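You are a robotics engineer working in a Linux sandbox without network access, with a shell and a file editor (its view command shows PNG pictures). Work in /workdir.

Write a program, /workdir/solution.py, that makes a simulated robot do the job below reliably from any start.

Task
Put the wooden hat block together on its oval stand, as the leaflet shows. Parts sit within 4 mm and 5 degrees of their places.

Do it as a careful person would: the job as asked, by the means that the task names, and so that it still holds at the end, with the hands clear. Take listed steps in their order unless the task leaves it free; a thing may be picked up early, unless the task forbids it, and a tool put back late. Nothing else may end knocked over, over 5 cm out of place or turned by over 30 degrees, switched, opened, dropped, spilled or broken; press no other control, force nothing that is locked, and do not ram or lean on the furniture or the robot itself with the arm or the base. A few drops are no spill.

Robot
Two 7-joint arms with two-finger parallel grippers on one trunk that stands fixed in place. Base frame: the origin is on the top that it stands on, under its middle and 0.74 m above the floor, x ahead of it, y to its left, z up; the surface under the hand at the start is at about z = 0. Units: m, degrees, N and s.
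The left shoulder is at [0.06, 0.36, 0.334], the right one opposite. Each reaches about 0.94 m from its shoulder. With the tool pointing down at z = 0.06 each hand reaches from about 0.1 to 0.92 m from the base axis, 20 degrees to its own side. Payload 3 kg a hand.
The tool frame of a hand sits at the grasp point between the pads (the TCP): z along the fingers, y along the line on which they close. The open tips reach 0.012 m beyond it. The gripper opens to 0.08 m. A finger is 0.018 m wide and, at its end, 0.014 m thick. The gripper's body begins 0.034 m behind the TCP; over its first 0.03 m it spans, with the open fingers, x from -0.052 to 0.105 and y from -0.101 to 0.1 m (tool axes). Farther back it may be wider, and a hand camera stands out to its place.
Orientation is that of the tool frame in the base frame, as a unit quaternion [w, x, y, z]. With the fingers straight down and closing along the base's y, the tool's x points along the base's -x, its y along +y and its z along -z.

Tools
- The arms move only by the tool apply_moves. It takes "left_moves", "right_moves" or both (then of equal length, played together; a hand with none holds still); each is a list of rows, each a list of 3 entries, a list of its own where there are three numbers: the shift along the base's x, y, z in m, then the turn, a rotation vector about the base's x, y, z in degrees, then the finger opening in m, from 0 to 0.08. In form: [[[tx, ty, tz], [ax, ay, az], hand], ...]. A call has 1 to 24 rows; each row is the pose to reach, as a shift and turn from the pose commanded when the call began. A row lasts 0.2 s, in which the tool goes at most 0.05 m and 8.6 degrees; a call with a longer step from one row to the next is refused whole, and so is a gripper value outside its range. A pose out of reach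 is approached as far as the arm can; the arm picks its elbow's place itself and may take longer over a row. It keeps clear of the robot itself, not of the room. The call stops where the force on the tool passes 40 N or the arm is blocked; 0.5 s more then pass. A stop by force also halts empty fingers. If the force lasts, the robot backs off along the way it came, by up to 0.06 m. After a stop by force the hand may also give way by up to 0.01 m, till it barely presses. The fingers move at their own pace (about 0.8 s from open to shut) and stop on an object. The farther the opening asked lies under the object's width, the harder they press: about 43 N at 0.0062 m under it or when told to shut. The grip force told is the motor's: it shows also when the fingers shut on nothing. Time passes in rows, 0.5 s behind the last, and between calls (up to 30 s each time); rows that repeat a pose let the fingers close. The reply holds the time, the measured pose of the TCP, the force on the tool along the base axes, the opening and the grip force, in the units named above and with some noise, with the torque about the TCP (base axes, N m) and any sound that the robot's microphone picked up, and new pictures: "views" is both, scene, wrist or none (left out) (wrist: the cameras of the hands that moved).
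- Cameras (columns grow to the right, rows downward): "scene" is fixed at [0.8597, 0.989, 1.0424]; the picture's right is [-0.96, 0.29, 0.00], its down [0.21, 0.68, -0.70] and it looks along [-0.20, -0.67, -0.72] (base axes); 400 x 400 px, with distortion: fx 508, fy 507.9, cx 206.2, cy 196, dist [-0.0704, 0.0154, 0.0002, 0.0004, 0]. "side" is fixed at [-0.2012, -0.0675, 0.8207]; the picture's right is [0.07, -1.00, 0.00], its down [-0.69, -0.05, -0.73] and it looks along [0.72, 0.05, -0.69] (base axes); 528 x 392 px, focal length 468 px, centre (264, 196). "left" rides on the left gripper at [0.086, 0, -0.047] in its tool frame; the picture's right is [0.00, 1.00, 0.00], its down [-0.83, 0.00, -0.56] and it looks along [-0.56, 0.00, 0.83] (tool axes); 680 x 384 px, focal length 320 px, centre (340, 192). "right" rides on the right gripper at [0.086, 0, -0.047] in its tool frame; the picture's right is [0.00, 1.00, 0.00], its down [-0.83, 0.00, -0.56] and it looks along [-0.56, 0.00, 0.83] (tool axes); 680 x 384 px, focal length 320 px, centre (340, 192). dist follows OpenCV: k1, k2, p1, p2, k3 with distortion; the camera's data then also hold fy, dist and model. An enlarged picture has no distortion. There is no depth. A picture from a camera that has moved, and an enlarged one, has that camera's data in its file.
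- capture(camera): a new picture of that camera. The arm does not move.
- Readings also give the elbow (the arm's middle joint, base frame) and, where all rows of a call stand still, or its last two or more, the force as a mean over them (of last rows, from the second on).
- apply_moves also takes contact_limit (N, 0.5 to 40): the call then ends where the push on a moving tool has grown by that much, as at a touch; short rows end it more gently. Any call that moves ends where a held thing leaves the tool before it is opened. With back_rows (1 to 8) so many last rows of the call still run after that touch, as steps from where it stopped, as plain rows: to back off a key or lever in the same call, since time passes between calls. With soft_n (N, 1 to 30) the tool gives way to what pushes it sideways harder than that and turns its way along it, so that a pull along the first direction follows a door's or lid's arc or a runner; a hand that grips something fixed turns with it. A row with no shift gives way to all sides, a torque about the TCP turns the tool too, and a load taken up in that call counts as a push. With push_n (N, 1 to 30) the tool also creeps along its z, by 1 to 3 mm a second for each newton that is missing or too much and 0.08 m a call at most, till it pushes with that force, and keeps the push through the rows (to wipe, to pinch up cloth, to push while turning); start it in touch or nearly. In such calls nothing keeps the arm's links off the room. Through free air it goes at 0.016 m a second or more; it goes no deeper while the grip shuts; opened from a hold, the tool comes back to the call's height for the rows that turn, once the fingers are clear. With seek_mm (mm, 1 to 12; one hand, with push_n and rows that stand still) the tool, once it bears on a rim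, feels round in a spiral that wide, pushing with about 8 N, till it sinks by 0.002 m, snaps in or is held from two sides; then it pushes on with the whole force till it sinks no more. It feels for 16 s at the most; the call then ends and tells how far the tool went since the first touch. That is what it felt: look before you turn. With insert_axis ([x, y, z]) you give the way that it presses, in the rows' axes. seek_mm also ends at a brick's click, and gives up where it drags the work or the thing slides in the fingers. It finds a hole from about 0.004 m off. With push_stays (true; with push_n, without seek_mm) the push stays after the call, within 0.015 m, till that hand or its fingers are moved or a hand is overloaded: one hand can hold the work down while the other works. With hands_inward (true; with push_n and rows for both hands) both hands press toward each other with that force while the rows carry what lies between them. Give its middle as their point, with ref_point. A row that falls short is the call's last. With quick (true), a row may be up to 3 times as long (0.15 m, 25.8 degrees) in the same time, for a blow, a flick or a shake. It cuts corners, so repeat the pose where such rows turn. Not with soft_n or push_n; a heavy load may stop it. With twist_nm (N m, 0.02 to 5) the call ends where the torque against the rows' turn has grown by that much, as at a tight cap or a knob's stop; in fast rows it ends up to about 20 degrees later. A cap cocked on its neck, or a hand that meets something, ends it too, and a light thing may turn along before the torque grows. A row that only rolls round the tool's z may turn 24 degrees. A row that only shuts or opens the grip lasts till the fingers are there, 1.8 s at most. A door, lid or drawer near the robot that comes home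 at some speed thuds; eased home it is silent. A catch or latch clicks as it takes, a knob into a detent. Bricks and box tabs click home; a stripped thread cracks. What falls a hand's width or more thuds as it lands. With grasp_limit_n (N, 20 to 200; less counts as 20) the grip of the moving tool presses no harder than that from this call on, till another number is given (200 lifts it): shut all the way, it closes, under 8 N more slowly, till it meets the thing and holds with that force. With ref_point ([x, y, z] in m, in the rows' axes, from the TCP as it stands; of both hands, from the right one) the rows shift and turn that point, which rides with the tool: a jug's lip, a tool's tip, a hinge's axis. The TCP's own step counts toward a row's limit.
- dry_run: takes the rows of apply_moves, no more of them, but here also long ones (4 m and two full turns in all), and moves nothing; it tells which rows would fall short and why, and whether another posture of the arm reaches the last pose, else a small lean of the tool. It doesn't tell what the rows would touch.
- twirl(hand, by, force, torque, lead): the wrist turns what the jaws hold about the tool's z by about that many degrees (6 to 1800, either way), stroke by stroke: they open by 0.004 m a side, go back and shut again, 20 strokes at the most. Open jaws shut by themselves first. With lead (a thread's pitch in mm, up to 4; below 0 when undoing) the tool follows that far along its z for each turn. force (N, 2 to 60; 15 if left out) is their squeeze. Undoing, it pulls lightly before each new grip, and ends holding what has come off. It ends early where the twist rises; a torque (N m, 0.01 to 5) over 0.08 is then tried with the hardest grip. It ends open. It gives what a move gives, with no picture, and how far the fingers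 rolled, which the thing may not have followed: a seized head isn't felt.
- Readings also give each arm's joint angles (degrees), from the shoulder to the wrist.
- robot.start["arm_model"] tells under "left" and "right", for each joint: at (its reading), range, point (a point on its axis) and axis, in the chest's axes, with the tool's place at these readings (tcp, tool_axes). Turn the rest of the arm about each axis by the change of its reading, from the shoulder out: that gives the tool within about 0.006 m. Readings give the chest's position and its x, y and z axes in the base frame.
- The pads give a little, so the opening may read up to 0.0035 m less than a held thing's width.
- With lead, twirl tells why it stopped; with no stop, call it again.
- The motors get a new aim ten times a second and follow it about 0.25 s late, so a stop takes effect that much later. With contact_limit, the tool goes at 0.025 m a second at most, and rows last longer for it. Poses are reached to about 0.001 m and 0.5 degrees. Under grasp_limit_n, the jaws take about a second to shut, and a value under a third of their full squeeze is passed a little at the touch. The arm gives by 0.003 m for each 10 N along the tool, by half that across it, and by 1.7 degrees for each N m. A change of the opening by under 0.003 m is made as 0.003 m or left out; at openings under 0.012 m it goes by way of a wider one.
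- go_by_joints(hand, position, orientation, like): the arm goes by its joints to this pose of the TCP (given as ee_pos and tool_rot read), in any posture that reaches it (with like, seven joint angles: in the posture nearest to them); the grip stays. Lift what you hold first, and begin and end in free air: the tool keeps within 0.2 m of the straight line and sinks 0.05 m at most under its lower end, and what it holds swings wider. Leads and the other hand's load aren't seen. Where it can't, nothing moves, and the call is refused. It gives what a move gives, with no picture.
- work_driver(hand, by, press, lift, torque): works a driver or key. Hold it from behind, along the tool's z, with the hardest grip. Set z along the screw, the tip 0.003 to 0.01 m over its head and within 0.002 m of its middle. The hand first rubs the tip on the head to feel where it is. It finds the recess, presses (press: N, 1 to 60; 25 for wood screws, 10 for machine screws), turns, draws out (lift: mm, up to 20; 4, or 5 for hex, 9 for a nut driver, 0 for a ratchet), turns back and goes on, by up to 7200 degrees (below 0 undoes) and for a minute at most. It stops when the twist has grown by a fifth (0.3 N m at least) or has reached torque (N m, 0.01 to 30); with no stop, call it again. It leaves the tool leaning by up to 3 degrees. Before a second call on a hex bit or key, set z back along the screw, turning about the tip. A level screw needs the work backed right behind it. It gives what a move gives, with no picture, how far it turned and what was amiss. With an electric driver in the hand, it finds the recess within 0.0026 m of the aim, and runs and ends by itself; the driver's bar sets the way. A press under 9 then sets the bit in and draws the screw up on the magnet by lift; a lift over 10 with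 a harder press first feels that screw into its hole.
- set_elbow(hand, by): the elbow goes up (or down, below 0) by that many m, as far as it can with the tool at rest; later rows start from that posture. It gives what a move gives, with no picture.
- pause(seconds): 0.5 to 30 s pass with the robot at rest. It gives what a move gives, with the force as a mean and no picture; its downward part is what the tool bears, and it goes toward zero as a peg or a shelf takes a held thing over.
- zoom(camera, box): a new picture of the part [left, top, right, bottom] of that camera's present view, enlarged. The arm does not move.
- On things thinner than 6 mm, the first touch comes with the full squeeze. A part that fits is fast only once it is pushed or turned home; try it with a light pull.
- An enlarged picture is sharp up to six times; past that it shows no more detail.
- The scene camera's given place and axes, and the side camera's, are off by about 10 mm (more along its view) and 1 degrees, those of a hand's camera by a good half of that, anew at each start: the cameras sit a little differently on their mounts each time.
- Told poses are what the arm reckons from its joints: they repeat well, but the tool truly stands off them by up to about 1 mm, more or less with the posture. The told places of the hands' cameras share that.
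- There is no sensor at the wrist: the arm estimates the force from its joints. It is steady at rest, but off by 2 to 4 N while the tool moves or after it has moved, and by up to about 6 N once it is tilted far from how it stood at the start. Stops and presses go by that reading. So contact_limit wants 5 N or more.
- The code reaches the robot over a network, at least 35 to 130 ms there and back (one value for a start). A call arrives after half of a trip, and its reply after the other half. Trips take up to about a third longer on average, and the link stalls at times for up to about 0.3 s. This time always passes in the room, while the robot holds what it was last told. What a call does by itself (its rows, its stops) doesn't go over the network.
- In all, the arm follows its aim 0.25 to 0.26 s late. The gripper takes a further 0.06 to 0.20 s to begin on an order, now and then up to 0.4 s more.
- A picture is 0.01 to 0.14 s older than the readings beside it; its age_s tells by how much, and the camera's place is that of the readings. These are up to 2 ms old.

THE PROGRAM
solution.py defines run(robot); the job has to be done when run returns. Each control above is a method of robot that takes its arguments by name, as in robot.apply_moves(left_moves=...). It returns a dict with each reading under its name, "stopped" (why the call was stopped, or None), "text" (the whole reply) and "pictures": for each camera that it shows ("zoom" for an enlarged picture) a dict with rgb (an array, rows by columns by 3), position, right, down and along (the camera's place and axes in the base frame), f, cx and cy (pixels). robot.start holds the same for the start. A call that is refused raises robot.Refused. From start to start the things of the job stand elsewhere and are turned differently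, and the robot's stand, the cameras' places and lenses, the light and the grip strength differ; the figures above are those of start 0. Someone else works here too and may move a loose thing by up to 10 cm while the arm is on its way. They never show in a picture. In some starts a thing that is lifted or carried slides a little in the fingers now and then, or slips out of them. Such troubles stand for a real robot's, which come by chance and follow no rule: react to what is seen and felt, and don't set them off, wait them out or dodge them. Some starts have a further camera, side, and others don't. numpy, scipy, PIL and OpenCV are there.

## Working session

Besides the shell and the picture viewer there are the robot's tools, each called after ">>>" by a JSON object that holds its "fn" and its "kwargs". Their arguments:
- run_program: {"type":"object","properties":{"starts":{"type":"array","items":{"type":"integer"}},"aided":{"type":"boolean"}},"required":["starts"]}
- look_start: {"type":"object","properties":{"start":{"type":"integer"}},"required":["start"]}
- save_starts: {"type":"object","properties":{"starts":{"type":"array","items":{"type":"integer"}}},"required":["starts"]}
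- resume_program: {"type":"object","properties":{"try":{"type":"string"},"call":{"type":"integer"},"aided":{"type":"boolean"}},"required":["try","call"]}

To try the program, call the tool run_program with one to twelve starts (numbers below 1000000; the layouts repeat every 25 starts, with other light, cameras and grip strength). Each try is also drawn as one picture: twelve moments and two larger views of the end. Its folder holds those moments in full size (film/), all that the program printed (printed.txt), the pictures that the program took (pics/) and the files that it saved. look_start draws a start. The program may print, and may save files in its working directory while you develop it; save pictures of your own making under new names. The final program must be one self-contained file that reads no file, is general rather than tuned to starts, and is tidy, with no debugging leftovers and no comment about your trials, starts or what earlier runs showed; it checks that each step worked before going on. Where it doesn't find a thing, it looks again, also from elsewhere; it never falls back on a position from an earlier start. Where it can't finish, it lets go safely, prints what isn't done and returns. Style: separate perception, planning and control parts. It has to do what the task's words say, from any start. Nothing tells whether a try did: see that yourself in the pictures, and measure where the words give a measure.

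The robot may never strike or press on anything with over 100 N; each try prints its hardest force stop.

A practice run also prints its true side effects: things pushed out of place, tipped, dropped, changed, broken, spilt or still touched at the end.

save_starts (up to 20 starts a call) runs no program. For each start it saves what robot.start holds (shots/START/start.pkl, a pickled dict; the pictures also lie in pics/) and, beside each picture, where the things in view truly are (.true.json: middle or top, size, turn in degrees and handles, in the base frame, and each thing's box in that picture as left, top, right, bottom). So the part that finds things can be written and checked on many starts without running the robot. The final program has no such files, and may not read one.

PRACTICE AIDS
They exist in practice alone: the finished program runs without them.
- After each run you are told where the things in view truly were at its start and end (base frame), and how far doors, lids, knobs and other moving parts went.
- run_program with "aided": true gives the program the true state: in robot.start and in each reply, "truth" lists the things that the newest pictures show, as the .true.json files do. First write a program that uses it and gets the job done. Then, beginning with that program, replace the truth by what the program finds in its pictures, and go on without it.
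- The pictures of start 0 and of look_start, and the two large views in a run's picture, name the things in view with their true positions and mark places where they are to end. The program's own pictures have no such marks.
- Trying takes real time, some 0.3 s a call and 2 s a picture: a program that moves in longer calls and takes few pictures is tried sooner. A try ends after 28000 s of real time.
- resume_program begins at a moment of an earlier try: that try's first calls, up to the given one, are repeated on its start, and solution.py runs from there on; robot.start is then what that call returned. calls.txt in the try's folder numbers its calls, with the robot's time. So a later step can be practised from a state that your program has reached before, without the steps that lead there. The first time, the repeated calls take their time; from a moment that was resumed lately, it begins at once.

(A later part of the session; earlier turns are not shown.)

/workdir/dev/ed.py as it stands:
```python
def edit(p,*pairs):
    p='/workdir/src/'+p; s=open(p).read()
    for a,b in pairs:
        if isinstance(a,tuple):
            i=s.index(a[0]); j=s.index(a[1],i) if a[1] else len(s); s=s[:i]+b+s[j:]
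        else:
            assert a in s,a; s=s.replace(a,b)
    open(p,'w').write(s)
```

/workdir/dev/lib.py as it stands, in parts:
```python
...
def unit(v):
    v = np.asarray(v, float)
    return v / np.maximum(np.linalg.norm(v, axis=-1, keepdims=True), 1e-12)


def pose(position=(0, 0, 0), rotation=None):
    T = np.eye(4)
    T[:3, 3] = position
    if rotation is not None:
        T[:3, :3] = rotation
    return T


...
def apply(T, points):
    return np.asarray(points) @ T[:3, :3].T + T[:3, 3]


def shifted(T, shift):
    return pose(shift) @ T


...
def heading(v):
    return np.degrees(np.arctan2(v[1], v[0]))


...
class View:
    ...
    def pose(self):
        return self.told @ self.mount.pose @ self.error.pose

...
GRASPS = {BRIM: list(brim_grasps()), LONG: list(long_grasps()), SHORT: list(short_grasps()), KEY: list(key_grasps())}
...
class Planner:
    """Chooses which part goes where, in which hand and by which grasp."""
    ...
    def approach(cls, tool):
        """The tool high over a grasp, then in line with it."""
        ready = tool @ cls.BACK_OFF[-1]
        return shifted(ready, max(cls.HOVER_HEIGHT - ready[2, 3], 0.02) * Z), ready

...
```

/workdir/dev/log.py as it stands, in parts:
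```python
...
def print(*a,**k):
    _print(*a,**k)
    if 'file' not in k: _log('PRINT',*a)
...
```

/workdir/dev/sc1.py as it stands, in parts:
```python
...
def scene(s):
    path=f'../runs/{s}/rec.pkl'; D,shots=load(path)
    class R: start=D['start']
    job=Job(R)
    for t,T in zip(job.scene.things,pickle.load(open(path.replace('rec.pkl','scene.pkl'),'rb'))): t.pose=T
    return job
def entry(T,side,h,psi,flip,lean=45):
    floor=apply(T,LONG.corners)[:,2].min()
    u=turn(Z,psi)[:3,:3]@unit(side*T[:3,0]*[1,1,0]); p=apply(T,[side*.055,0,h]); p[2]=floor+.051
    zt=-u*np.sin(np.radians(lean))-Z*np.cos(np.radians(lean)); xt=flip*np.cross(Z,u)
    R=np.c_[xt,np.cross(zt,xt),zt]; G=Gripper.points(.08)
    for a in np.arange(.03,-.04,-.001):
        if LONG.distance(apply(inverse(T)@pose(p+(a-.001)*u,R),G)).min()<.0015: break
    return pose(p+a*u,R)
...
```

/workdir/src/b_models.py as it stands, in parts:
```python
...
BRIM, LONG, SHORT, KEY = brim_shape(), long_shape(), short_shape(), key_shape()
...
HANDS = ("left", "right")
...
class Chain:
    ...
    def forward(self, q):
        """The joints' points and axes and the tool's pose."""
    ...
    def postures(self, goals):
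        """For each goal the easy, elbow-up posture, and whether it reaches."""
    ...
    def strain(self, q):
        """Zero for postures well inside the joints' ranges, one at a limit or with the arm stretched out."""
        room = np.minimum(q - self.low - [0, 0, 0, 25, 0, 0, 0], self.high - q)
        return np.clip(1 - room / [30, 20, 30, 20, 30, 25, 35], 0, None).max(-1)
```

```bash
cd /workdir && cat src/d_planning.py src/e_control.py
```

```text
# ======================================================================================
# Planning: clearances, routes and viewpoints
# ======================================================================================

TOOL_DOWN = turn(Y, 180)


class Room:
    """The table and all the solids that a moving arm has to keep clear of."""

    FAR = 0.04

    def __init__(self, things, solids=()):
        self.solids = [(solid, thing.pose) for thing in things for solid in thing.shape.solids]
        self.solids += [(solid, np.eye(4)) for solid in solids]

    def clearance(self, clouds, radii=0.0):
        """For each cloud of points or balls, the least distance to anything, FAR at most."""
        points = clouds.reshape(-1, 3)
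        radii = np.broadcast_to(radii, clouds.shape[:2]).ravel()
        gaps = np.minimum(points[:, 2] - radii, self.FAR)
        reach = self.FAR + radii.max()
        for solid, T in self.solids:
            corners = apply(T, solid.corners)
            low, high = corners.min(0) - reach, corners.max(0) + reach
            near = np.flatnonzero(points[:, 2] < high[2])
            near = near[((points[near] > low) & (points[near] < high)).all(1)]
            gaps[near] = np.minimum(gaps[near], solid.distance(apply(inverse(T), points[near])) - radii[near])
        return gaps.reshape(len(clouds), -1).min(1)

    def clearance_at(self, poses, points):
        """The clearance of one rigid cloud at each of the poses."""
        poses = np.reshape(poses, (-1, 4, 4))
        return self.clearance(points @ poses[:, :3, :3].transpose(0, 2, 1) + poses[:, None, :3, 3])

    def hides(self, eye, points):
        hidden = np.zeros(len(points), bool)
        for solid, T in self.solids:
            hidden |= solid.hides(apply(inverse(T), eye), apply(inverse(T), points), -0.001)
        return hidden


def viewpoint(eye, target, facing):
    """The tool pose whose camera looks from eye at target, with the picture's lower edge toward a heading."""
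    along = unit(np.subtract(target, eye))
    right = unit(np.cross(turn(Z, facing)[:3, 0] + 0.5 * Z, along))
    return pose(eye, np.c_[right, np.cross(along, right), along]) @ inverse(CAMERA_ON_TOOL)


def mirrored(hand, point):
    return np.multiply(point, [1, 1 if hand == "left" else -1, 1])


def survey_poses(hand, again=False):
    """Views from high up that cover this hand's side of the table; again, from other places."""
    views = [((0.42, 0.46, 0.54), (0.62, 0.42, 0), 0), ((0.38, 0.12, 0.54), (0.58, 0.18, 0), 25),
             ((0.62, 0.16, 0.54), (0.26, 0.16, 0), -165), ((0.56, 0.62, 0.52), (0.48, 0.36, 0), -95)]
    if again:
        views = [((0.36, 0.50, 0.58), (0.44, 0.36, 0), -60), ((0.72, 0.34, 0.52), (0.40, 0.34, 0), -150),
                 ((0.55, 0.02, 0.56), (0.55, 0.34, 0), 70), ((0.42, 0.25, 0.58), (0.70, 0.25, 0), 0)]
    side = mirrored(hand, Y)[1]
    return [viewpoint(mirrored(hand, eye), mirrored(hand, target), side * facing) for eye, target, facing in views]


def in_steps(poses, length=0.02, degrees=10.0):
    """The straight lines through the poses, cut into steps; without the first pose."""
    path = []
    for start, goal in zip(poses, poses[1:]):
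        distance, angle = gap_between(start, goal)
        count = max(int(np.ceil(max(distance / length, angle / degrees))), 1)
        path += [between(start, goal, (i + 1) / count) for i in range(count)]
    return path


class Router:
    """Finds postures and routes for the arms as they stand, among the things as they are believed to lie."""

    ROUTE_GAP = 0.025
    DETOURS = [(x, y, z) for z in (0, 0.12) for x in (0, -0.12, 0.12) for y in (0, -0.15, 0.15) if x or y]
    COARSE_GRIPPER = thinned(Gripper.points(FULL_OPENING), 0.02)

    def __init__(self, body, scene):
        self.body, self.scene = body, scene
        self.homes = {hand: chain.postures(pose(mirrored(hand, (0.4, 0.52, 0.42))) @ TOOL_DOWN)[0][0]
                      for hand, chain in body.chains.items()}

    def room(self, hand, without=(), other_at_home=False):
        idle = other(hand)
        clouds = self.body.chains[idle].clouds(self.homes[idle], FULL_OPENING) if other_at_home else self.body.clouds(idle)
        return Room([thing for thing in self.scene.found() if thing not in without],
                    [MAST] + [Solid(cloud) for cloud in clouds[:5] + [np.vstack(clouds[5:])]])

    def clearance(self, hand, q, room):
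        """The clearance of the whole arm in each posture."""
        chain = self.body.chains[hand]
        return np.minimum(room.clearance(*chain.balls(q)), room.clearance_at(chain.forward(q)[2], self.COARSE_GRIPPER))

    def route(self, hand, goal):
        """Postures that lead to the goal through free air, or None."""
        chain, start, room = self.body.chains[hand], self.body.joints(hand), self.room(hand)
        ends = chain.forward([start, goal])[2]
        routes = [[goal]]
        for rise in (0.08, 0.2):
            (above_start, above_goal), _ = chain.follow([start, goal], shifted(ends, rise * Z))
            routes += [[above_goal, goal], [above_start, goal], [above_start, above_goal, goal]]
        routes += [[self.homes[hand], goal], [above_start, self.homes[hand], above_goal, goal]]
        detours, reached = chain.follow(start, [shifted(ends[0], shift) for shift in self.DETOURS], rounds=20)
        routes += [[detour, *rest, goal] for rest in ([], [above_goal]) for detour in detours[reached]]
        needed = min(self.ROUTE_GAP, self.clearance(hand, np.array([start, goal]), room).min() - 0.002)
        lowest = min(*ends[:, 2, 3], 0.3) - 0.02
        for route in routes:
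            path = np.vstack([np.linspace(a, b, int(np.abs(b - a).max() / 4) + 2) for a, b in zip([start] + route, route)])
            if chain.forward(path)[2][:, 2, 3].min() > lowest and self.clearance(hand, path, room).min() > needed:
                return route
        return None

    def watching(self, hand, points):
        """Postures, the best first, in which this hand's camera sees the points crosswise to the other one's."""
        chain, target = self.body.chains[hand], points.mean(0)
        eyes = np.array([target + distance * (turn(Z, bearing) @ turn(Y, -rise))[:3, 0]
                         for distance in (0.36, 0.46) for rise in (35, 48) for bearing in range(0, 360, 15)])
        q, reached = chain.postures([viewpoint(eye, target, heading(target - eye)) for eye in eyes])
        clouds, room = self.body.clouds(other(hand)), self.room(hand)
        sinking = Room([], [Solid(np.vstack([cloud + 0.07 * Z, cloud - 0.12 * Z])) for cloud in clouds])
        usable = reached & (chain.strain(q) < 0.7)
        usable &= np.minimum(self.clearance(hand, q, room), self.clearance(hand, q, sinking)) > 0.035
        screens = Room([self.scene.leaflet] if self.scene.leaflet.pose is not None else [], map(Solid, clouds))
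        other_view = unit(self.body.tool(other(hand))[:3, 0] * [1, 1, 0])
        costs = [abs(unit((eye - target) * [1, 1, 0]) @ other_view) + 3 * screens.hides(eye, points).mean()
                 + 2 * np.linalg.norm(eye - target) + eye[2] for eye in eyes[usable]]
        return q[usable][np.argsort(costs + 0.5 * chain.strain(q[usable]))]


@dataclass
class Transfer:
    hand: str
    part: Estimate
    grasp: Grasp
    goal: Goal
    posture: np.ndarray = None


class Planner:
    """Chooses which part goes where, in which hand and by which grasp."""

    BACK_OFF = np.array([pose(-distance * Z) for distance in (0, 0.008, 0.02, 0.04, 0.06)])
    HOVER_HEIGHT = 0.21
    LEAST_GAP = 0.0012
    CARRY_GAP = 0.018
    MOST_STRAIN = 0.85

    def __init__(self, router, assembly):
        self.router, self.assembly, self.scene, self.chains = router, assembly, router.scene, router.body.chains
        self.grudges = Counter()

    @classmethod
    def approach(cls, tool):
        """The tool high over a grasp, then in line with it."""
        ready = tool @ cls.BACK_OFF[-1]
        return shifted(ready, max(cls.HOVER_HEIGHT - ready[2, 3], 0.02) * Z), ready

    def crowding(self, room, tool, grasp, way=()):
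        """From zero for a gripper with room on its way to or from a grasp, to infinite where it would hit."""
        gaps = room.clearance_at(tool @ self.BACK_OFF, grasp.points)
        path = in_steps([*way, tool, *self.approach(tool)[::-1]], 0.03)
        if gaps.min() < self.LEAST_GAP or room.clearance_at(path, grasp.points).min() < self.LEAST_GAP:
            return np.inf
        return 4 * np.mean(np.clip(1 - gaps / 0.012, 0, 1) ** 2)

    def is_free(self, goal, part, without=()):
        loose = [thing for thing in self.assembly.loose() if thing.pose is not None and thing not in (part, *without)]
        poses = shifted(self.assembly.way(goal), 0.004 * Z)
        return Room(loose).clearance_at(poses, part.shape.skin).min() > 0.003

    def spots(self, part):
        """Places on the board with the most room round them, where the part could stand for a while."""
        if self.scene.board.pose is None:
            return []
        room = np.vstack([apply(thing.pose, thing.shape.skin) for thing in self.scene.found()
                          if thing not in (part, self.scene.board)])
        half = BOARD.high[:2] - np.linalg.norm(part.shape.corners[:, :2], axis=1).max() - 0.008
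        grid = itertools.product(*(np.linspace(-h, h, int(2 * h / 0.035) + 1) for h in half))
        points = apply(self.scene.board.pose, [(x, y, BOARD_TOP) for x, y in grid])
        space = np.minimum(cKDTree(room[:, :2]).query(points[:, :2])[0], 0.3 - half[1])
        merits, chosen = space - 0.1 * np.linalg.norm(points - part.pose[:3, 3], axis=1), []
        while len(chosen) < 6 and merits.max() > -1:
            chosen.append(points[merits.argmax()])
            merits[np.linalg.norm(points - chosen[-1], axis=1) < 0.07] = -1
        return [Goal(part.shape, pose(point) @ turn(Z, yaw), on_stand=False) for point in chosen for yaw in range(0, 360, 30)
                if self._stands_clear(part, pose(point) @ turn(Z, yaw), room)]

    @staticmethod
    def _stands_clear(part, T, room):
        near = room[np.linalg.norm((room - T[:3, 3])[:, :2], axis=1) < 0.2] * [1, 1, 0] + (T[2, 3] + 0.005) * Z
        return not len(near) or part.shape.distance(apply(inverse(T), near)).min() > 0.025

    def _carry_paths(self, hand, start, end, hold, room):
        """Clear paths, each as low as it can be: rising straight or away from the shoulder, turning either way round."""
        shape, to_part = hold.part.shape, inverse(hold.grasp)
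        load = np.vstack([apply(to_part, shape.skin), thinned(Gripper.points(hold.planned.width), 0.015)])
        lowest = [apply(T @ to_part, shape.corners)[:, 2].min() for T in (start, end)]
        lifted = shifted(start, np.clip(0.035 - lowest[0], 0, 0.02) * Z)
        first = max(lowest[0] + 0.02 * (lowest[0] < 0.06), lowest[1] + 0.012)
        away = unit((start[:3, 3] - self.chains[hand].shoulder) * [1, 1, 0])
        for long_way, outward in itertools.product((False, True), (0, 0.06)):
            for height in np.r_[first + np.arange(0, 0.12, 0.015), 0.24, 0.3]:
                up, over = shifted(start, (height - lowest[0]) * Z + outward * away), shifted(end, (height - lowest[1]) * Z)
                twist = twist_between(up, over)
                if long_way:
                    twist[3:] *= 1 - 2 * np.pi / max(np.linalg.norm(twist[3:]), 1e-3)
                if np.linalg.norm(twist[3:]) > 4.8 or outward and room.clearance_at(in_steps([lifted, up]), load).min() < 0.008:
                    continue
                path = [nudged(up, share * twist) for share in (0, 1 / 3, 2 / 3, 1)]
                if room.clearance_at([up] + in_steps(path, 0.025, 12), load).min() > self.CARRY_GAP:
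                    yield 0.3 * long_way + 2 * outward + 2 * (height - first), [lifted] * bool(outward) + path
                    break

    def carry(self, hand, q, start, hold, goal, room, most_strain=MOST_STRAIN):
        """The best path that takes a part from the tool's start to above the goal, and its cost."""
        way = self.assembly.tool_way(goal, hold.grasp)
        least, best = np.inf, None
        for cost, path in self._carry_paths(hand, start, way[0], hold, room):
            strain = self.strain_along(self.chains[hand], q, [start] + path + list(way), room)
            if strain < most_strain and cost + strain ** 2 < least:
                least, best = cost + strain ** 2, path
                if strain < 0.4:
                    break
        return least, best

    @staticmethod
    def strain_along(chain, q, poses, room):
        """The worst strain of an arm that follows the poses; infinite where it can't, or would hit something."""
        postures = []
        for T in in_steps(poses, 0.06, 20):
            (q,), (reached,) = chain.follow(q, T, rounds=4)
            if not reached:
                return np.inf
            postures.append(q)
        return chain.strain(np.array(postures)).max() if room.clearance(*chain.balls(postures)).min() > 0.008 else np.inf

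    def _reach_costs(self, hand, tools):
        q, reached = self.chains[hand].postures(tools)
        strain = self.chains[hand].strain(q)
        return np.where(reached & (strain < self.MOST_STRAIN), 2 * strain ** 2, np.inf)

    def _options(self, part, goals, without):
        """Transfers of the part whose two ends can be reached, each with the least that it will cost."""
        room = Room([thing for thing in self.scene.found() if thing not in (part, *without)])
        picks = {grasp: entry[0] for grasp in GRASPS[part.shape] if (entry := grasp.entry(part.pose))}
        costs = {grasp: grasp.cost + self.crowding(room, T, grasp) for grasp, T in picks.items()}
        grasps = [grasp for grasp, cost in costs.items() if cost < np.inf]
        goals = [goal for goal in goals if self.is_free(goal, part, without)]
        if not grasps or not goals:
            return
        for hand in HANDS:
            for grasp, pick_cost in zip(grasps, self._reach_costs(hand, [picks[grasp] for grasp in grasps])):
                if pick_cost == np.inf:
                    continue
                usable = [goal for goal in goals if not (goal.on_stand and isinstance(grasp, Scoop))]
                ends = [self.assembly.tool_way(goal, grasp.pose)[-1] for goal in usable]
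                for goal, end, place_cost in zip(usable, ends, self._reach_costs(hand, ends) if ends else ()):
                    distance, angle = gap_between(picks[grasp], end)
                    cost = costs[grasp] + pick_cost + place_cost + distance + angle / 400
                    cost += self.grudges[hand, grasp] + self.grudges[part]
                    if cost < np.inf:
                        yield cost, Transfer(hand, part, grasp, goal)

    def _checked_cost(self, transfer, room, limit):
        """What a transfer costs beyond its two ends' reach; infinite if it can't be done for less than the limit."""
        hand, part, grasp = transfer.hand, transfer.part, transfer.grasp
        way, entry = self.assembly.tool_way(transfer.goal, grasp.pose), grasp.entry(part.pose)
        cost = self.crowding(room, way[-1], grasp, way[:-1])
        if cost >= limit:
            return np.inf
        chain, (hover, ready) = self.chains[hand], self.approach(entry[0])
        transfer.posture = chain.postures(hover)[0][0]
        strain = self.strain_along(chain, transfer.posture, [hover, ready, *entry], room)
        if strain > self.MOST_STRAIN or cost + strain ** 2 >= limit:
            return np.inf
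        q, hold = chain.follow(transfer.posture, entry[-1])[0][0], Hold(hand, part, grasp.pose, grasp)
        return cost + strain ** 2 + self.carry(hand, q, entry[-1], hold, transfer.goal, room)[0]

    def best_transfer(self, parts, goals_of, without=()):
        options = sorted((option for part in parts for option in self._options(part, goals_of(part), without)),
                         key=lambda option: option[0])
        rooms = {(hand, part): self.router.room(hand, (part, *without), other_at_home=True) for hand in HANDS for part in parts}
        least, best = np.inf, None
        for cost, transfer in options[:200]:
            if cost + 0.3 >= least:
                break
            cost += self._checked_cost(transfer, rooms[transfer.hand, transfer.part], least - cost)
            if cost < least:
                least, best = cost, transfer
        return best

    def seats(self, part):
        return self.assembly.free_seats(part.shape)

    def next_transfer(self):
        """A due part into its seat, or else to where it can be held better; but first whatever blocks that."""
        due = [part for part in self.assembly.due() if part.pose is not None]
        others = [part for part in self.assembly.loose() if part.pose is not None and part not in due]
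        for goals in (self.seats, self.spots):
            if transfer := self.best_transfer(due, goals):
                return transfer
            if others and self.best_transfer(due, goals, others):
                blockers = others
                for part in others:
                    fewer = [blocker for blocker in blockers if blocker is not part]
                    blockers = fewer if fewer and self.best_transfer(due, goals, fewer) else blockers
                if transfer := self.best_transfer(blockers, self.spots):
                    return transfer
        return None

    def delivery(self, hold, goals):
        """The first of the goals that the part can be taken to as it is held, with the path there."""
        body, room = self.router.body, self.router.room(hold.hand, (hold.part,))
        held = Grasp(hold.grasp, hold.planned.width - 0.005, 0.0)
        for goal in goals:
            if self.is_free(goal, hold.part) and self.has_room(room, self.assembly.tool_way(goal, hold.grasp), held):
                path = self.carry(hold.hand, body.joints(hold.hand), body.tool(hold.hand), hold, goal, room, np.inf)[1]
                if path:
                    return goal, path
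        return None, None

    @staticmethod
    def has_room(room, way, grasp):
        return room.clearance_at(in_steps(way), grasp.points).min() > -0.002


# ======================================================================================
# Control: the robot's readings and moves
# ======================================================================================

class Setback(Exception):
    """A step didn't work; the job goes on from a fresh look."""


class Body:
    """The robot, with poses in place of its rows and readings."""

    ROWS_PER_CALL = 20

    def __init__(self, robot):
        self.robot, self.state = robot, robot.start
        chest = pose(self.state["chest position"], np.array(self.state["chest axes"]).T)
        self.chains = {hand: Chain(self.state["arm_model"][hand], chest) for hand in HANDS}
        self.openings = dict.fromkeys(HANDS, FULL_OPENING)

    def call(self, control, **arguments):
        try:
            reply = getattr(self.robot, control)(**arguments)
        except self.robot.Refused as refusal:
            raise Setback(f"{control} was refused: {refusal}")
        self.state = {**self.state, **reply}
        return reply

    def tool(self, hand):
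        w, x, y, z = self.state[hand + "_tool_rot"]
        return pose(self.state[hand + "_ee_pos"], Rotation.from_quat([x, y, z, w]).as_matrix())

    def joints(self, hand):
        return np.array(self.state[hand + "_joint angles"])

    def width(self, hand):
        return self.state[hand + "_width"]

    def clouds(self, hand):
        return self.chains[hand].clouds(self.joints(hand), self.width(hand))

    def move(self, hand, poses, step=0.03, **options):
        """Takes the tool through the poses in straight lines; tells why it stopped early, if it did."""
        path = [self.tool(hand)] + in_steps([self.tool(hand), *poses], step, 250 * step)
        for first in range(0, len(path) - 1, self.ROWS_PER_CALL):
            twists = [twist_between(path[first], T) for T in path[first + 1:first + 1 + self.ROWS_PER_CALL]]
            rows = [[t[:3].tolist(), np.degrees(t[3:]).tolist(), self.openings[hand]] for t in twists]
            stopped = self.call("apply_moves", **{hand + "_moves": rows}, **options)["stopped"]
            if stopped:
                return stopped
        return None

    def set_opening(self, hand, opening):
        self.openings[hand] = opening
        self.call("apply_moves", **{hand + "_moves": [[[0, 0, 0], [0, 0, 0], opening]] * 3})

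    def picture(self, hand, of=None):
        """A new picture of the hand's camera; enlarged to show the given points, if there are any."""
        if of is None:
            return self.call("capture", camera=hand)["pictures"][hand]
        lens = self.robot.start["pictures"][hand]
        size, local = np.array(lens["rgb"].shape[1::-1]), apply(inverse(self.tool(hand) @ CAMERA_ON_TOOL), of)
        pixels = local[:, :2] / local[:, 2:] * lens["f"] + [lens["cx"], lens["cy"]]
        box = np.clip([pixels.min(0) - 8, pixels.max(0) + 8], 0, size)
        return self.call("zoom", camera=hand, box=np.int32(box).ravel().tolist())["pictures"]["zoom"]

    def swing(self, hand, q):
        """Takes the arm to a posture by its joints."""
        T = self.chains[hand].forward(q)[2][0]
        x, y, z, w = Rotation.from_matrix(T[:3, :3]).as_quat()
        reply = self.call("go_by_joints", hand=hand, position=T[:3, 3].tolist(), orientation=[w, x, y, z], like=q.tolist())
        if reply["stopped"] or gap_between(self.tool(hand), T)[0] > 0.02:
            raise Setback(f"the {hand} arm didn't arrive: {reply['stopped']}")
```

```bash
cd /workdir && cat src/f_job.py; cat dev/t8.py dev/sc1.py dev/tools.py dev/build.py dev/log.py dev/rec.py
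```

```text
# ======================================================================================
# Control: the job
# ======================================================================================

class Stuck(Exception):
    """There is no way to go on."""


class Job:
    """Fetches and seats one part after the other, and looks after every step."""

    MAX_ROUNDS = 30
    TOUCH = 9.0
    BUMP = 12.0
    # The brim's holes have to slide over the pegs' tips, and the key between the crown pieces.
    PRESS = {BRIM: 24.0, LONG: TOUCH, SHORT: TOUCH, KEY: 16.0}
    ON_PEGS = PEG_TOP - STAND_TOP - 0.005
    # Where else a part is tried, in its own frame, when it lands on something instead of going in.
    FEELERS = [(0, 0), (0, 0), (0, 0.0007), (0, -0.0007), (0.001, 0.0014), (-0.001, -0.0014), (0.0015, 0), (-0.0015, 0)]

    def __init__(self, robot):
        self.body, self.scene = Body(robot), Scene()
        self.assembly, self.router = Assembly(self.scene), Router(self.body, self.scene)
        self.planner = Planner(self.router, self.assembly)
        self.hold = self.goal = None

    def work(self):
        for _ in range(self.MAX_ROUNDS):
            try:
                if self.scene.missing():
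                    self.survey()
                if not self.hold and not self.assembly.loose():
                    self.inspect()
                    if not self.assembly.loose():
                        return
                    continue
                if not self.hold:
                    self.fetch()
                self.deliver()
            except Setback as setback:
                print(f"Setback: {setback}")
                self.withdraw()
        raise Stuck("too many setbacks")

    # Moving

    def travel(self, hand, q):
        """Takes an empty hand to a posture; tells whether there was a route."""
        if np.abs(q - self.body.joints(hand)).max() < 5:
            return True
        route = self.router.route(hand, q)
        for posture in route or []:
            self.body.swing(hand, posture)
        return route is not None

    def send_home(self, hand):
        """Takes an empty hand out of the way; where the other arm hems it in, that one goes first if it can."""
        homes = self.router.homes
        if not self.travel(hand, homes[hand]) and not self.hold and self.travel(other(hand), homes[other(hand)]):
            self.travel(hand, homes[hand])

    def move(self, hand, poses, **options):
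        """Moves a hand, and the belief about what it holds; tells why it stopped early, if it did."""
        stopped = self.body.move(hand, poses, **options)
        if self.hold and self.hold.hand == hand:
            part = self.hold.part
            part.pose = self.body.tool(hand) @ inverse(self.hold.grasp)
            if self.body.width(hand) < self.hold.planned.width - 0.012:
                self.hold = None
                self.scene.lose(part)
                raise Setback(f"the {part.shape.name} slipped out of the fingers")
        return stopped

    def move_freely(self, hand, poses, **options):
        if stopped := self.move(hand, poses, **options):
            raise Setback(f"the {hand} hand met something: {stopped}")

    def withdraw(self):
        """Takes each hand that is down among the things straight up."""
        for hand in HANDS:
            tool, holds = self.body.tool(hand), self.hold and self.hold.hand == hand
            try:
                if holds:
                    self.move(hand, [shifted(tool, 0.02 * Z)])
                elif tool[2, 3] < Planner.HOVER_HEIGHT:
                    self.move(hand, Planner.approach(tool)[::-1])
            except Setback as setback:
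                print(f"Setback: {setback}")

    # Looking

    def view(self, hand, of=None):
        picture = self.body.picture(hand, of)
        return View(picture, self.scene.mounts[hand], self.body.clouds("left") + self.body.clouds("right"))

    def track(self, views):
        """Updates the scene from the views, along with how the held part sits in the fingers."""
        found, hold = self.scene.found(), self.hold
        if hold:
            T = self.body.tool(hold.hand) @ inverse(hold.grasp)
            self.scene.assume(hold.part, T, Scene.in_hand(T, hold.grasp))
        self.scene.track(views, hold)
        if hold:
            hold.grasp = inverse(hold.part.pose) @ self.body.tool(hold.hand)
        return [thing for thing in found if thing.pose is None]

    def look(self, views):
        if gone := self.track(views):
            raise Setback(f"the {gone[0].shape.name} is no longer where it was")

    def tour(self, hand, again):
        postures, reached = self.body.chains[hand].postures(survey_poses(hand, again))
        views = [self.view(hand) for q in postures[reached] if self.travel(hand, q)]
        self.send_home(hand)
        return views

    def survey(self):
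        """Searches for the missing things from high up, and again from other places if any isn't found."""
        hands = [other(self.hold.hand)] if self.hold else HANDS
        for hand in hands:
            self.send_home(hand)
        views = []
        for again in (False, True):
            views += [view for hand in hands for view in self.tour(hand, again)]
            if self.scene.found():
                self.track(views)
            self.scene.search(views, self.assembly.vacancies())
            if not self.scene.missing():
                return
        if self.scene.stand.pose is None or not self.hold and all(part.pose is None for part in self.assembly.due()):
            raise Stuck("can't find the " + ", ".join(thing.shape.name for thing in self.scene.missing()))

    def inspect(self):
        """Looks the finished block over from both sides."""
        views = []
        for hand in HANDS:
            self.send_home(hand)
        for hand in HANDS:
            points = self.block_points()
            if self.watch(hand, points):
                views.append(self.view(hand, points))
            self.send_home(hand)
        self.look(views)

    def block_points(self):
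        return apply(self.scene.stand.pose, np.vstack([oval(0.135, 0.12, 0.02, 16), oval(0.08, 0.06, 0.13, 12)]))

    def watch(self, hand, points):
        return any(self.travel(hand, q) for q in self.router.watching(hand, points)[:6])

    # Fetching

    def fetch(self):
        transfer = self.planner.next_transfer()
        if transfer is None:
            raise Stuck(f"there is no way to take hold of the {self.assembly.due()[0].shape.name}")
        hand, part, grasp = transfer.hand, transfer.part, transfer.grasp
        self.send_home(other(hand))
        self.planner.grudges[hand, grasp] += 0.5
        if not self.travel(hand, transfer.posture):
            raise Setback(f"the {hand} arm has no route to the {part.shape.name}")
        self.body.openings[hand] = grasp.entering
        planned = part.pose
        self.move_freely(hand, [Planner.approach(self.checked_entry(transfer, planned)[0])[1]], contact_limit=self.BUMP)
        first, *rest = self.checked_entry(transfer, planned)
        self.move_freely(hand, [Planner.approach(first)[1], first], contact_limit=self.BUMP)
        self.move_freely(hand, rest, step=0.008)
        self.body.set_opening(hand, 0.0)
        if not -0.007 < self.body.width(hand) - grasp.width < 0.004:
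            self.body.set_opening(hand, grasp.entering)
            self.scene.lose(part)
            raise Setback(f"the fingers didn't close well on the {part.shape.name}")
        self.planner.grudges[hand, grasp] -= 0.5
        self.planner.grudges[part] += 1
        self.hold, self.goal = Hold(hand, part, grasp.pose, grasp), transfer.goal
        self.move_freely(hand, [shifted(self.body.tool(hand), 0.012 * Z)], step=0.006)
        self.look([self.view(hand)])

    def checked_entry(self, transfer, planned):
        """The way into the grasp after a fresh look, provided that things still lie as they did when it was planned."""
        hand, part, grasp = transfer.hand, transfer.part, transfer.grasp
        self.look([self.view(hand)])
        (distance, angle), entry = gap_between(planned, part.pose), grasp.entry(part.pose)
        if distance < 0.01 and angle < 8 and entry:
            way = [*Planner.approach(entry[0]), *entry]
            if self.planner.has_room(self.router.room(hand, (part,)), way, grasp):
                return entry
        raise Setback(f"things round the {part.shape.name} have moved")

    # Delivering

    def deliver(self):
        hand, part = self.hold.hand, self.hold.part
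        self.send_home(other(hand))
        goals = [] if self.goal is None else [self.goal] + (self.planner.seats(part) if self.goal.on_stand else [])
        goal, path = self.planner.delivery(self.hold, goals + self.planner.spots(part))
        if goal is None:
            self.planner.grudges[hand, self.hold.planned] += 2
            self.put_down()
            raise Setback(f"the {part.shape.name} can't be taken anywhere as it is held")
        self.goal = goal
        self.move_freely(hand, path, step=0.025)
        box = box_corners(part.shape.low, part.shape.high)
        points = np.vstack([apply(part.pose, box), apply(self.assembly.way(goal)[-1], box)])
        points = np.vstack([points, self.block_points()]) if goal.on_stand else points
        watched = self.watch(other(hand), points)

        def look():
            self.look([self.view(hand)] + ([self.view(other(hand), points)] if watched else []))

        self.lower(goal, look)
        self.release(part.pose if goal.on_stand else goal.pose)
        look()
        if goal.on_stand and not self.assembly.seat_of(part):
            raise Setback(f"the {part.shape.name} isn't in its seat")

    def bring(self, tool, touch):
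        """Takes the holding hand to a pose, or till it touches something; tells how far above that it then is."""
        hand = self.hold.hand
        self.move(hand, [tool], contact_limit=touch)
        return self.body.tool(hand)[2, 3] - tool[2, 3]

    def align(self, goal, look):
        """Brings the held part over its goal, till a look shows that it is there."""
        hold = self.hold
        for attempt in range(5):
            look()
            hover = self.assembly.tool_way(goal, hold.grasp)[0]
            distance, angle = gap_between(hold.part.pose, hover @ inverse(hold.grasp))
            if attempt and distance < 0.002 and angle < 1 or not goal.on_stand and distance < 0.005 and angle < 3:
                return
            level = shifted(hover, max(self.body.tool(hold.hand)[2, 3] - hover[2, 3], 0) * Z)
            self.move_freely(hold.hand, [level, hover], contact_limit=self.BUMP)
        self.goal = None
        raise Setback(f"the {hold.part.shape.name} won't stay over its place")

    def lower(self, goal, look):
        """Sets the held part down in its goal; where it lands on something, lifts it and tries again."""
        hand, shape = self.hold.hand, goal.shape
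        slack, press = (0.003, self.PRESS[shape]) if goal.on_stand else (0.006, self.TOUCH)
        for feeler in self.FEELERS:
            self.align(goal, look)
            shift = self.assembly.way(goal)[-1][:3, :2] @ feeler
            hover, *steps, end = shifted(self.assembly.tool_way(goal, self.hold.grasp), shift)
            self.bring(hover, self.BUMP)
            if all(self.bring(T, press) < slack for T in steps) and self.bring(shifted(end, -slack * Z), self.TOUCH) < 2.2 * slack:
                return
            if goal.on_stand and shape is BRIM and self.body.tool(hand)[2, 3] - end[2, 3] < self.ON_PEGS:
                return self.ease_down(end[2, 3])
            tool = self.body.tool(hand)
            self.move(hand, [shifted(tool, (hover[2, 3] - tool[2, 3]) * Z)], step=0.01)
        self.goal = None
        raise Setback(f"the {shape.name} won't go in")

    def ease_down(self, height):
        """Frees a brim half that binds on its pegs by gripping it anew; pulling it would lift the stand."""
        hand = self.hold.hand
        for _ in range(3):
            self.body.set_opening(hand, self.hold.planned.leaving)
            self.body.set_opening(hand, 0.0)
            tool = self.body.tool(hand)
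            if self.bring(shifted(tool, (height - tool[2, 3]) * Z), self.PRESS[BRIM]) < 0.002:
                return

    def put_down(self):
        """Lowers the held part till it rests on whatever is under it, and lets go."""
        hand, part = self.hold.hand, self.hold.part
        fall = apply(part.pose, part.shape.corners)[:, 2].min() + 0.01
        self.bring(shifted(self.body.tool(hand), -fall * Z), self.TOUCH)
        self.release(part.pose)
        self.scene.lose(part)

    def release(self, T):
        """Lets go of the part, which is then expected at T, and backs away."""
        hold, self.hold = self.hold, None
        self.scene.assume(hold.part, T, Scene.RELEASED)
        self.body.set_opening(hold.hand, hold.planned.leaving)
        self.move_freely(hold.hand, Planner.approach(self.body.tool(hold.hand))[::-1], step=0.015)

    def finish(self):
        """Leaves both hands empty and clear of the things."""
        try:
            if self.hold:
                self.put_down()
            for hand in HANDS:
                self.send_home(hand)
        except Setback as setback:
            print(f"Setback: {setback}")
            self.withdraw()


def run(robot):
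    job = Job(robot)
    try:
        job.work()
        outcome = "The hat block is put together."
    except Stuck as reason:
        outcome = f"Not done: {reason}. Not in place: " + ", ".join(part.shape.name for part in job.assembly.loose())
    job.finish()
    print(outcome)
from tools import *
import sys
# offline: plan the whole job on a surveyed scene
def one(path):
    D,shots=load(path); sc=Scene()
    class R: start=D['start']
    body=Body(R)
    cache=path.replace('rec.pkl','scene.pkl')
    try: poses=pickle.load(open(cache,'rb'))
    except Exception:
        for n in (8,16):
            sc.search([View(x['pic'],sc.mounts[x['cam']],x['clouds']) for x in shots[:n]])
            if not sc.missing(): break
        poses=[t.pose for t in sc.things]; pickle.dump(poses,open(cache,'wb'))
    for t,T in zip(sc.things,poses): t.pose=T
    sc.stand.pose=pose([*sc.stand.pose[:2,3],BOARD_TOP])@turn(Z,heading(sc.stand.pose[:3,0]))
    A=Assembly(sc); pl=Planner(Router(body,sc),A); o=path[-16:-8]+' '
    for i in range(11):
        if not A.loose(): break
        t=time.time(); tr=pl.next_transfer()
        if tr is None: o+=f'NONE {time.time()-t:.0f}s'; break
        g=tr.grasp
        o+=f"{tr.hand[0].upper()}{tr.part.shape.name[:2]}{'' if tr.goal.on_stand else ' PARK'} l{angle_between(g.pose[:3,2],-Z):.0f} y{g.pose[1,3]*1e3:.0f} {time.time()-t:.0f}s|"
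        tr.part.pose=sc.stand.pose@tr.goal.pose if tr.goal.on_stand else tr.goal.pose
    return o
if __name__=='__main__':
    from multiprocessing import Pool
    cv2.setNumThreads(0)
    paths=[p for a in sys.argv[1:] for p in sorted(glob.glob(f'../runs/{a}/rec.pkl'))]
    with Pool(2) as p:
        for o in p.imap(one,paths): print(o,flush=True)
from tools import *
def scene(s):
    path=f'../runs/{s}/rec.pkl'; D,shots=load(path)
    class R: start=D['start']
    job=Job(R)
    for t,T in zip(job.scene.things,pickle.load(open(path.replace('rec.pkl','scene.pkl'),'rb'))): t.pose=T
    return job
def entry(T,side,h,psi,flip,lean=45):
    floor=apply(T,LONG.corners)[:,2].min()
    u=turn(Z,psi)[:3,:3]@unit(side*T[:3,0]*[1,1,0]); p=apply(T,[side*.055,0,h]); p[2]=floor+.051
    zt=-u*np.sin(np.radians(lean))-Z*np.cos(np.radians(lean)); xt=flip*np.cross(Z,u)
    R=np.c_[xt,np.cross(zt,xt),zt]; G=Gripper.points(.08)
    for a in np.arange(.03,-.04,-.001):
        if LONG.distance(apply(inverse(T)@pose(p+(a-.001)*u,R),G)).min()<.0015: break
    return pose(p+a*u,R)
def iks(chain,T,n=40):
    rng=np.random.default_rng(0)
    q0=np.clip(chain.postures(T)[0][0]+rng.normal(size=(n,7))*[30,20,30,15,50,30,60],chain.low+5,chain.high-5); q0[0]=chain.postures(T)[0][0]
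    q,ok=chain.follow(q0,np.tile(T,(n,1,1)),rounds=30,ease=.1); return q,ok
if __name__=='__main__':
  for s in ('011_start1','011_start8'):
    job=scene(s); A=job.assembly
    part=[p for p in job.scene.parts if p.shape is LONG and p.pose[2,2]<.5][0]
    for p,seat in zip(job.scene.parts[:2],A.seats[BRIM]): p.pose=job.scene.stand.pose@seat.pose
    [p for p in job.scene.parts if p.shape is LONG and p is not part][0].pose=job.scene.stand.pose@A.seats[LONG][0].pose
    for hand in HANDS:
        room=job.router.room(hand,(part,),True); ch=job.body.chains[hand]
        for side,flip,psi in itertools.product((1,-1),(1,-1),(-20,0,20)):
            E=entry(part.pose,side,.055,psi,flip)
            g=Room([t for t in job.scene.found() if t is not part]).clearance_at(E@Planner.BACK_OFF,Gripper.points(.08)).min()
            if g<.001: continue
            q,ok=iks(ch,E); cl=room.clearance(*ch.balls(q)); st=np.where(ok&(cl>.005),ch.strain(q),9); i=st.argmin()
            if st[i]<9: print(s[-6:],hand,'from',(-E[:2,2]).round(1),'cam on','dome' if E[:3,0]@part.pose[:3,2]>0 else 'foot',f'gap {g*1e3:.0f} strain {st[i]:.2f} (first {st[0]:.2f}) cl {cl[i]*1e3:.0f}',q[i].round())
import lib
from lib import *
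import pickle,glob,json,time
from mont import mont
np.set_printoptions(precision=3,suppress=True,linewidth=160)
def load(path):
    D=pickle.load(open(path,'rb'))
    class R: start=D['start']
    body=Body(R); shots=[]; truth={}
    for i,(n,kw,r) in enumerate(D['log']):
        body.state={**body.state,**r}
        if n in('capture','zoom'):
            shots.append(dict(cam=kw['camera'],pic=r['pictures'][kw['camera'] if n=='capture' else 'zoom'],clouds=body.clouds('left')+body.clouds('right'),call=i+1,state=body.state))
    return D,shots
def truths(D):
    seen={}
    for r in [D['start']]+[r for _,_,r in D['log']]:
        t=r.get('truth') or []
        if isinstance(t,dict): t=t.get('things',[])
        for x in t: seen[(x['name'],tuple(x['centre']))]=x
    return list(seen.values())
def from_truth(t):
    sh={'oval':STAND,'brim':BRIM,'long':LONG,'shor':SHORT,'key ':KEY,'hat ':BOARD,'leaf':getattr(lib,'LEAFLET',None)}.get(t['name'][:4])
    if not sh or (t['name'][:4]=='leaf' and t['centre'][1]<-.45): return None
    T=pose(t['centre'])@turn(Z,t['yaw'])
    if t['tilt']>60: T=T@turn(X,-90)
    return Estimate(sh,T@pose(-sh.middle))
def draw(v,things,S=1,reach=2):
    im=cv2.resize(np.uint8(np.clip(v.rgb*(0.6+0.4*v.clear[...,None]),0,1)*255),None,fx=S,fy=S,interpolation=cv2.INTER_CUBIC)
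    for s in sight_all([v],things,things,reach):
        for u,m,w in zip(v.project(apply(s.thing.pose,s.points)),s.misses()/s.slack,s.weights):
            q=np.round((u+.5)*S-.5).astype(int); cv2.circle(im,(int(q[0]),int(q[1])),1,(0,255,0) if abs(m)<1 and w>.3 else (255,0,0) if w>.3 else (0,0,255),-1)
    return im
def looks(path):
    """(call, views, things) for each track of a logged run"""
    D,shots=load(path if path.endswith('.pkl') else f'../runs/{path}/rec.pkl'); out=[]
    for call,n,poses,mounts,errs in D['notes']:
        sh=[x for x in shots if x['call']<=call][-n:]; M={h:Estimate(pose=m) for h,m in zip(HANDS,mounts)}
        def mk(sh=sh,M=M,errs=errs):
            vs=[View(x['pic'],M[x['cam']],x['clouds']) for x in sh]
            for v,e in zip(vs,errs): v.error.pose=e
            return vs
        out.append((call,mk,[Estimate(s,T) for s,T in zip((BOARD,LEAFLET,STAND)+LEAFLET_ORDER,poses) if T is not None]))
    return out
def job_at(run,call):
    """A Job in the state of a logged run after that call (scene of the last track before it)"""
    D=pickle.load(open(f'../runs/{run}/rec.pkl','rb'))
    class R: start=D['start']
    job=Job(R)
    for _,_,r in D['log'][:call]: job.body.state={**job.body.state,**r}
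    c,n,poses,mounts,errs=[x for x in D['notes'] if x[0]<=call][-1]
    for t,T in zip(job.scene.things,poses): t.pose=T
    for m,T in zip(job.scene.mounts.values(),mounts): m.pose=T
    for h in HANDS:
        if 0.015<job.body.width(h) and job.body.state[h+'_finger_force']>15:
            T=job.body.tool(h); p=min([p for p in job.scene.parts if p.pose is not None],key=lambda p:p.shape.distance(apply(inverse(p.pose),T[:3,3][None]))[0])
            G=inverse(p.pose)@T; job.hold=Hold(h,p,G,min(GRASPS[p.shape],key=lambda g:np.linalg.norm(twist_between(g.pose,G)*[10,10,10,1,1,1])))
    return job
import sys,glob
parts=sorted(glob.glob('/workdir/src/*.py'))
txt=''.join(open(p).read() for p in parts)
open('/workdir/dev/lib.py','w').write(txt)
if len(sys.argv)>1:
    for extra in sys.argv[1:]:
        if extra!='final': txt+='\n\n'+open('/workdir/dev/'+extra).read()
    open('/workdir/solution.py','w').write(txt)
import traceback as _tb
_L=open('log.txt','w')
def _log(*a): print(*a,file=_L,flush=True)
def _wrap(cls,name,after):
    f=getattr(cls,name)
    def g(self,*a,**k):
        t=_tm.time(); r=f(self,*a,**k); after(self,r,_tm.time()-t,*a,**k); return r
    setattr(cls,name,g)
def _n(th): return th.shape.name[:2]
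def _call(self,r,t,control,**k):
    if control=='apply_moves':
        h='left' if 'left_moves' in k else 'right'; row=k[h+'_moves'][-1]
        _log(f"#{len(self.robot.log)} t{r['time_s']:.0f} {h[0]} {len(k[h+'_moves'])}r d{np.round(np.array(row[0])*1e3,1).tolist()} a{np.round(row[1],1).tolist()} o{row[2]*1e3:.0f} cl{k.get('contact_limit')} -> {np.round(np.array(r[h+'_ee_pos'])*1e3,1).tolist()} F{r[h+'_wrist_force']} w{r[h+'_width']*1e3:.1f} {('STOP '+r['stopped'][:70]) if r['stopped'] else ''} {r.get('sound') or ''}")
    elif control=='go_by_joints': _log(f"#{len(self.robot.log)} swing {k['hand'][0]} {np.round(k['position'],2).tolist()}")
_wrap(Body,'call',_call)
_tr=Scene.track
def _track(self,views,held=None):
    t=_tm.time(); before={th:th.pose for th in self.found()}; _tr(self,views,held); o=f'  track {len(views)}v {_tm.time()-t:.1f}s '
    for th,T in before.items():
        if th.pose is None: o+=f'{_n(th)} LOST|'; continue
        c,s=support(views,th,self.found()); d,a=gap_between(T,th.pose)
        if c>15: o+=f"{'*' if held and held.part is th else ''}{_n(th)} {c} {s*100:.0f}% {d*1e3:.1f} {a:.1f}|"
    _log(o); _JOB[0].body.robot.notes.append((len(_JOB[0].body.robot.log),len(views),[th.pose for th in self.things],[m.pose for m in self.mounts.values()],[v.error.pose for v in views]))
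Scene.track=_track
_wrap(Scene,'search',lambda s,r,t,v,h:_log(f'search {len(v)}v {t:.0f}s missing',[_n(x) for x in s.missing()]))
def _nt(s,r,t):
    _log(f'PLAN {t:.1f}s',r and f"{r.hand} {_n(r.part)} at {r.part.pose[:3,3].round(3).tolist()} grasp {r.grasp.pose[:3,3].round(3).tolist()} lean {angle_between(r.grasp.pose[:3,2],-Z):.0f} seat {r.goal.on_stand} {s.assembly.way(r.goal)[-1][:3,3].round(3).tolist()} q {r.posture.round().tolist()}")
_wrap(Planner,'next_transfer',_nt)
_wrap(Job,'withdraw',lambda s,r,t:_log('WITHDRAWN'))
def _dl(s,r,t):
    o='SEATED '
    for p in s.scene.parts:
        if (seat:=s.assembly.seat_of(p)):
            tw=twist_between(np.eye(4),inverse(s.scene.stand.pose@seat.pose)@p.pose); o+=f'{_n(p)} {tw[0]*1e3:.1f} {tw[1]*1e3:.1f} {np.degrees(tw[5]):.1f}|'
    _log(o)
_wrap(Job,'deliver',_dl); _wrap(Job,'inspect',_dl)
_JOB=[]
_wrap(Job,'__init__',lambda s,r,t,robot:_JOB.append(s))
_run=run; _print=print
def print(*a,**k):
    _print(*a,**k)
    if 'file' not in k: _log('PRINT',*a)
def run(robot):
    robot=Rec(robot); robot.notes=[]; t=_tm.time()
    try: _run(robot)
    except Exception: print(_tb.format_exc()[-900:])
    _log(f'wall {_tm.time()-t:.0f}s calls {len(robot.log)}'); robot.save()
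import pickle as _pk, time as _tm
class Rec:
    def __init__(s,robot):
        s._r=robot; s.start=robot.start; s.Refused=robot.Refused; s.log=[]
    def __getattr__(s,name):
        def f(**kw):
            t=_tm.time()
            try: r=getattr(s._r,name)(**kw)
            except s.Refused as e:
                s.log.append((name,kw,dict(refused=str(e)))); raise
            s.log.append((name,kw,dict(r,wall=_tm.time()-t))); return r
        return f
    def save(s): _pk.dump(dict(start=dict(s.start),log=s.log,notes=s.__dict__.get('notes')),open('rec.pkl','wb'))
```

```bash
cd /workdir/dev && export OMP_NUM_THREADS=1 OPENBLAS_NUM_THREADS=1 && cat > tmp_a.py <<'E'
from sc1 import *
job=scene('011_start1'); ch=job.body.chains['left']
print(ch.low,ch.high,ch.shoulder)
for q4 in (100,120,130,140,145,150,155,160,165):
    q=ch.EASY.copy(); q[3]=q4
    p,_,T=ch.forward(q); print(q4,np.linalg.norm(p[0,4]-p[0,0]).round(3),np.linalg.norm(p[0,5]-p[0,0]).round(3),np.linalg.norm(p[0,5]-T[0,:3,3]).round(3),ch.strain(q[None]))
print(p[0])
for t in job.scene.things: print(t.shape.name,t.pose[:3,3],heading(t.pose[:3,0]).round(),t.pose[2,2].round(2))
part=[p for p in job.scene.parts if p.shape is LONG and p.pose[2,2]<.5][0]
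for g in GRASPS[LONG]:
    e=g.entry(part.pose)
    if e:
        for hand in HANDS:
            ch=job.body.chains[hand]
            hv,rd=Planner.approach(e[0]); q,ok=ch.postures([hv,rd,*e])
            print(hand,e[0][:3,3],e[0][:3,2],e[0][:3,0],ok,ch.strain(q).round(2)); print(q.round())
E
python tmp_a.py
```

```text
[-164.  -99. -164.    6. -164.  -33. -209.] [164.  99. 164. 174. 164. 179. 119.] [0.06  0.36  0.334]
100 0.579 0.579 0.225 [0.]
120 0.496 0.496 0.225 [0.]
130 0.45 0.45 0.225 [0.]
140 0.4 0.4 0.225 [0.]
145 0.374 0.374 0.225 [0.]
150 0.347 0.347 0.225 [0.]
155 0.32 0.32 0.225 [0.05]
160 0.292 0.292 0.225 [0.3]
165 0.264 0.264 0.225 [0.55]
[[0.06  0.36  0.334]
 [0.06  0.36  0.334]
 [0.005 0.36  0.645]
 [0.086 0.36  0.66 ]
 [0.323 0.36  0.346]
 [0.323 0.36  0.346]
 [0.329 0.36  0.208]]
board [ 0.528 -0.014 -0.   ] 91.0 1.0
leaflet [0.18  0.068 0.001] 1.0 1.0
stand [ 0.553 -0.01   0.012] -176.0 1.0
brim half [ 0.585 -0.242  0.012] -89.0 1.0
brim half [ 0.463 -0.424  0.012] 74.0 1.0
long crown piece [0.369 0.226 0.023] 91.0 0.03
long crown piece [0.51  0.261 0.013] 89.0 1.0
short crown piece [0.672 0.256 0.013] -62.0 1.0
short crown piece [0.611 0.178 0.013] 95.0 1.0
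key piece [0.587 0.353 0.012] -179.0 1.0
left [0.311 0.181 0.051] [-0.011  0.707 -0.707] [-1.    -0.016  0.   ] [ True  True  True  True] [0. 0. 0. 0.]
[[ 54.  -2.   0. 142. -24.  81.  68.]
 [ 55.  14.  -2. 143. -27.  65.  75.]
 [ 52.  18.  -3. 147. -32.  56.  78.]
 [ 49.  13.  -2. 151. -34.  58.  77.]]
right [0.311 0.181 0.051] [-0.011  0.707 -0.707] [-1.    -0.016  0.   ] [ True  True  True  True] [0. 0. 0. 0.]
[[ 64.   7.   1. 135. 101.  18. -31.]
 [ 64.  23.  -1. 129. 124.  24. -56.]
 [ 67.  33.  -2. 119. 128.  24. -58.]
 [ 68.  32.  -1. 117. 124.  21. -53.]]
left [0.31  0.27  0.051] [ 0.004 -0.707 -0.707] [-1.    -0.005  0.   ] [False  True  True  True] [0.9  0.85 0.66 0.76]
[[-11. -36.  -5. 172.  46.  64. -45.]
 [ -9.  -4.  -1. 171.  68.  48. -73.]
 [  0.   8.   1. 167.  87.  45. -83.]
 [  6.   2.  -0. 169.  88.  45. -78.]]
right [0.31  0.27  0.051] [ 0.004 -0.707 -0.707] [-1.    -0.005  0.   ] [False False False False] [1.68 1.36 1.71 0.56]
[[ 76.  75.  -6.  17.  -8. 129.  68.]
 [ 76.  80.  -8.  24.  -5. 117.  70.]
 [ 74.  87.  -5.  17.  -8. 119.  70.]
 [ 74.  73.  -5.  40.  -9. 110.  71.]]
```

```bash
cd /workdir/dev && export OMP_NUM_THREADS=1 OPENBLAS_NUM_THREADS=1 && cat > tmp_e.py <<'E'
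from ed import edit
edit('d_planning.py',
('''    @classmethod
    def approach(cls, tool):
        """The tool high over a grasp, then in line with it."""
        ready = tool @ cls.BACK_OFF[-1]
        return shifted(ready, max(cls.HOVER_HEIGHT - ready[2, 3], 0.02) * Z), ready
''','''    def approach(self, tool):
        """The tool high over a grasp, with its wrist well off the shoulders, and then in line with it."""
        ready = tool @ self.BACK_OFF[-1]
        hover = shifted(ready, max(self.HOVER_HEIGHT - ready[2, 3], 0.02) * Z)
        for chain in self.chains.values():
            away = (apply(hover, -0.2 * Z) - chain.shoulder) * [1, 1, 0]
            hover = shifted(hover, max(self.LEAST_REACH - np.linalg.norm(away), 0) * unit(away))
        return hover, ready
'''),
('    HOVER_HEIGHT = 0.21\n','    HOVER_HEIGHT = 0.21\n    LEAST_REACH = 0.32\n'),
('MOST_STRAIN = 0.85','MOST_STRAIN = 0.88'))
import re
p='/workdir/src/f_job.py'; s=open(p).read(); s=s.replace('Planner.approach','self.planner.approach'); open(p,'w').write(s)
E
python tmp_e.py && python build.py rec.py log.py && time python t8.py 011_start1 011_start8
```

```text
1_start1 Rbr l0 y0 3s|Rbr l0 y0 1s|Llo l0 y0 0s|NONE 12s
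1_start8 Lbr l0 y0 4s|Rbr l0 y0 2s|Llo l0 y0 0s|Llo PARK l90 y-9 5s|Llo l18 y0 1s|Lsh l0 y0 1s|Lsh l0 y0 0s|Lke l0 y0 1s|
real	0m18.051s
user	0m32.259s
sys	0m0.120s
```

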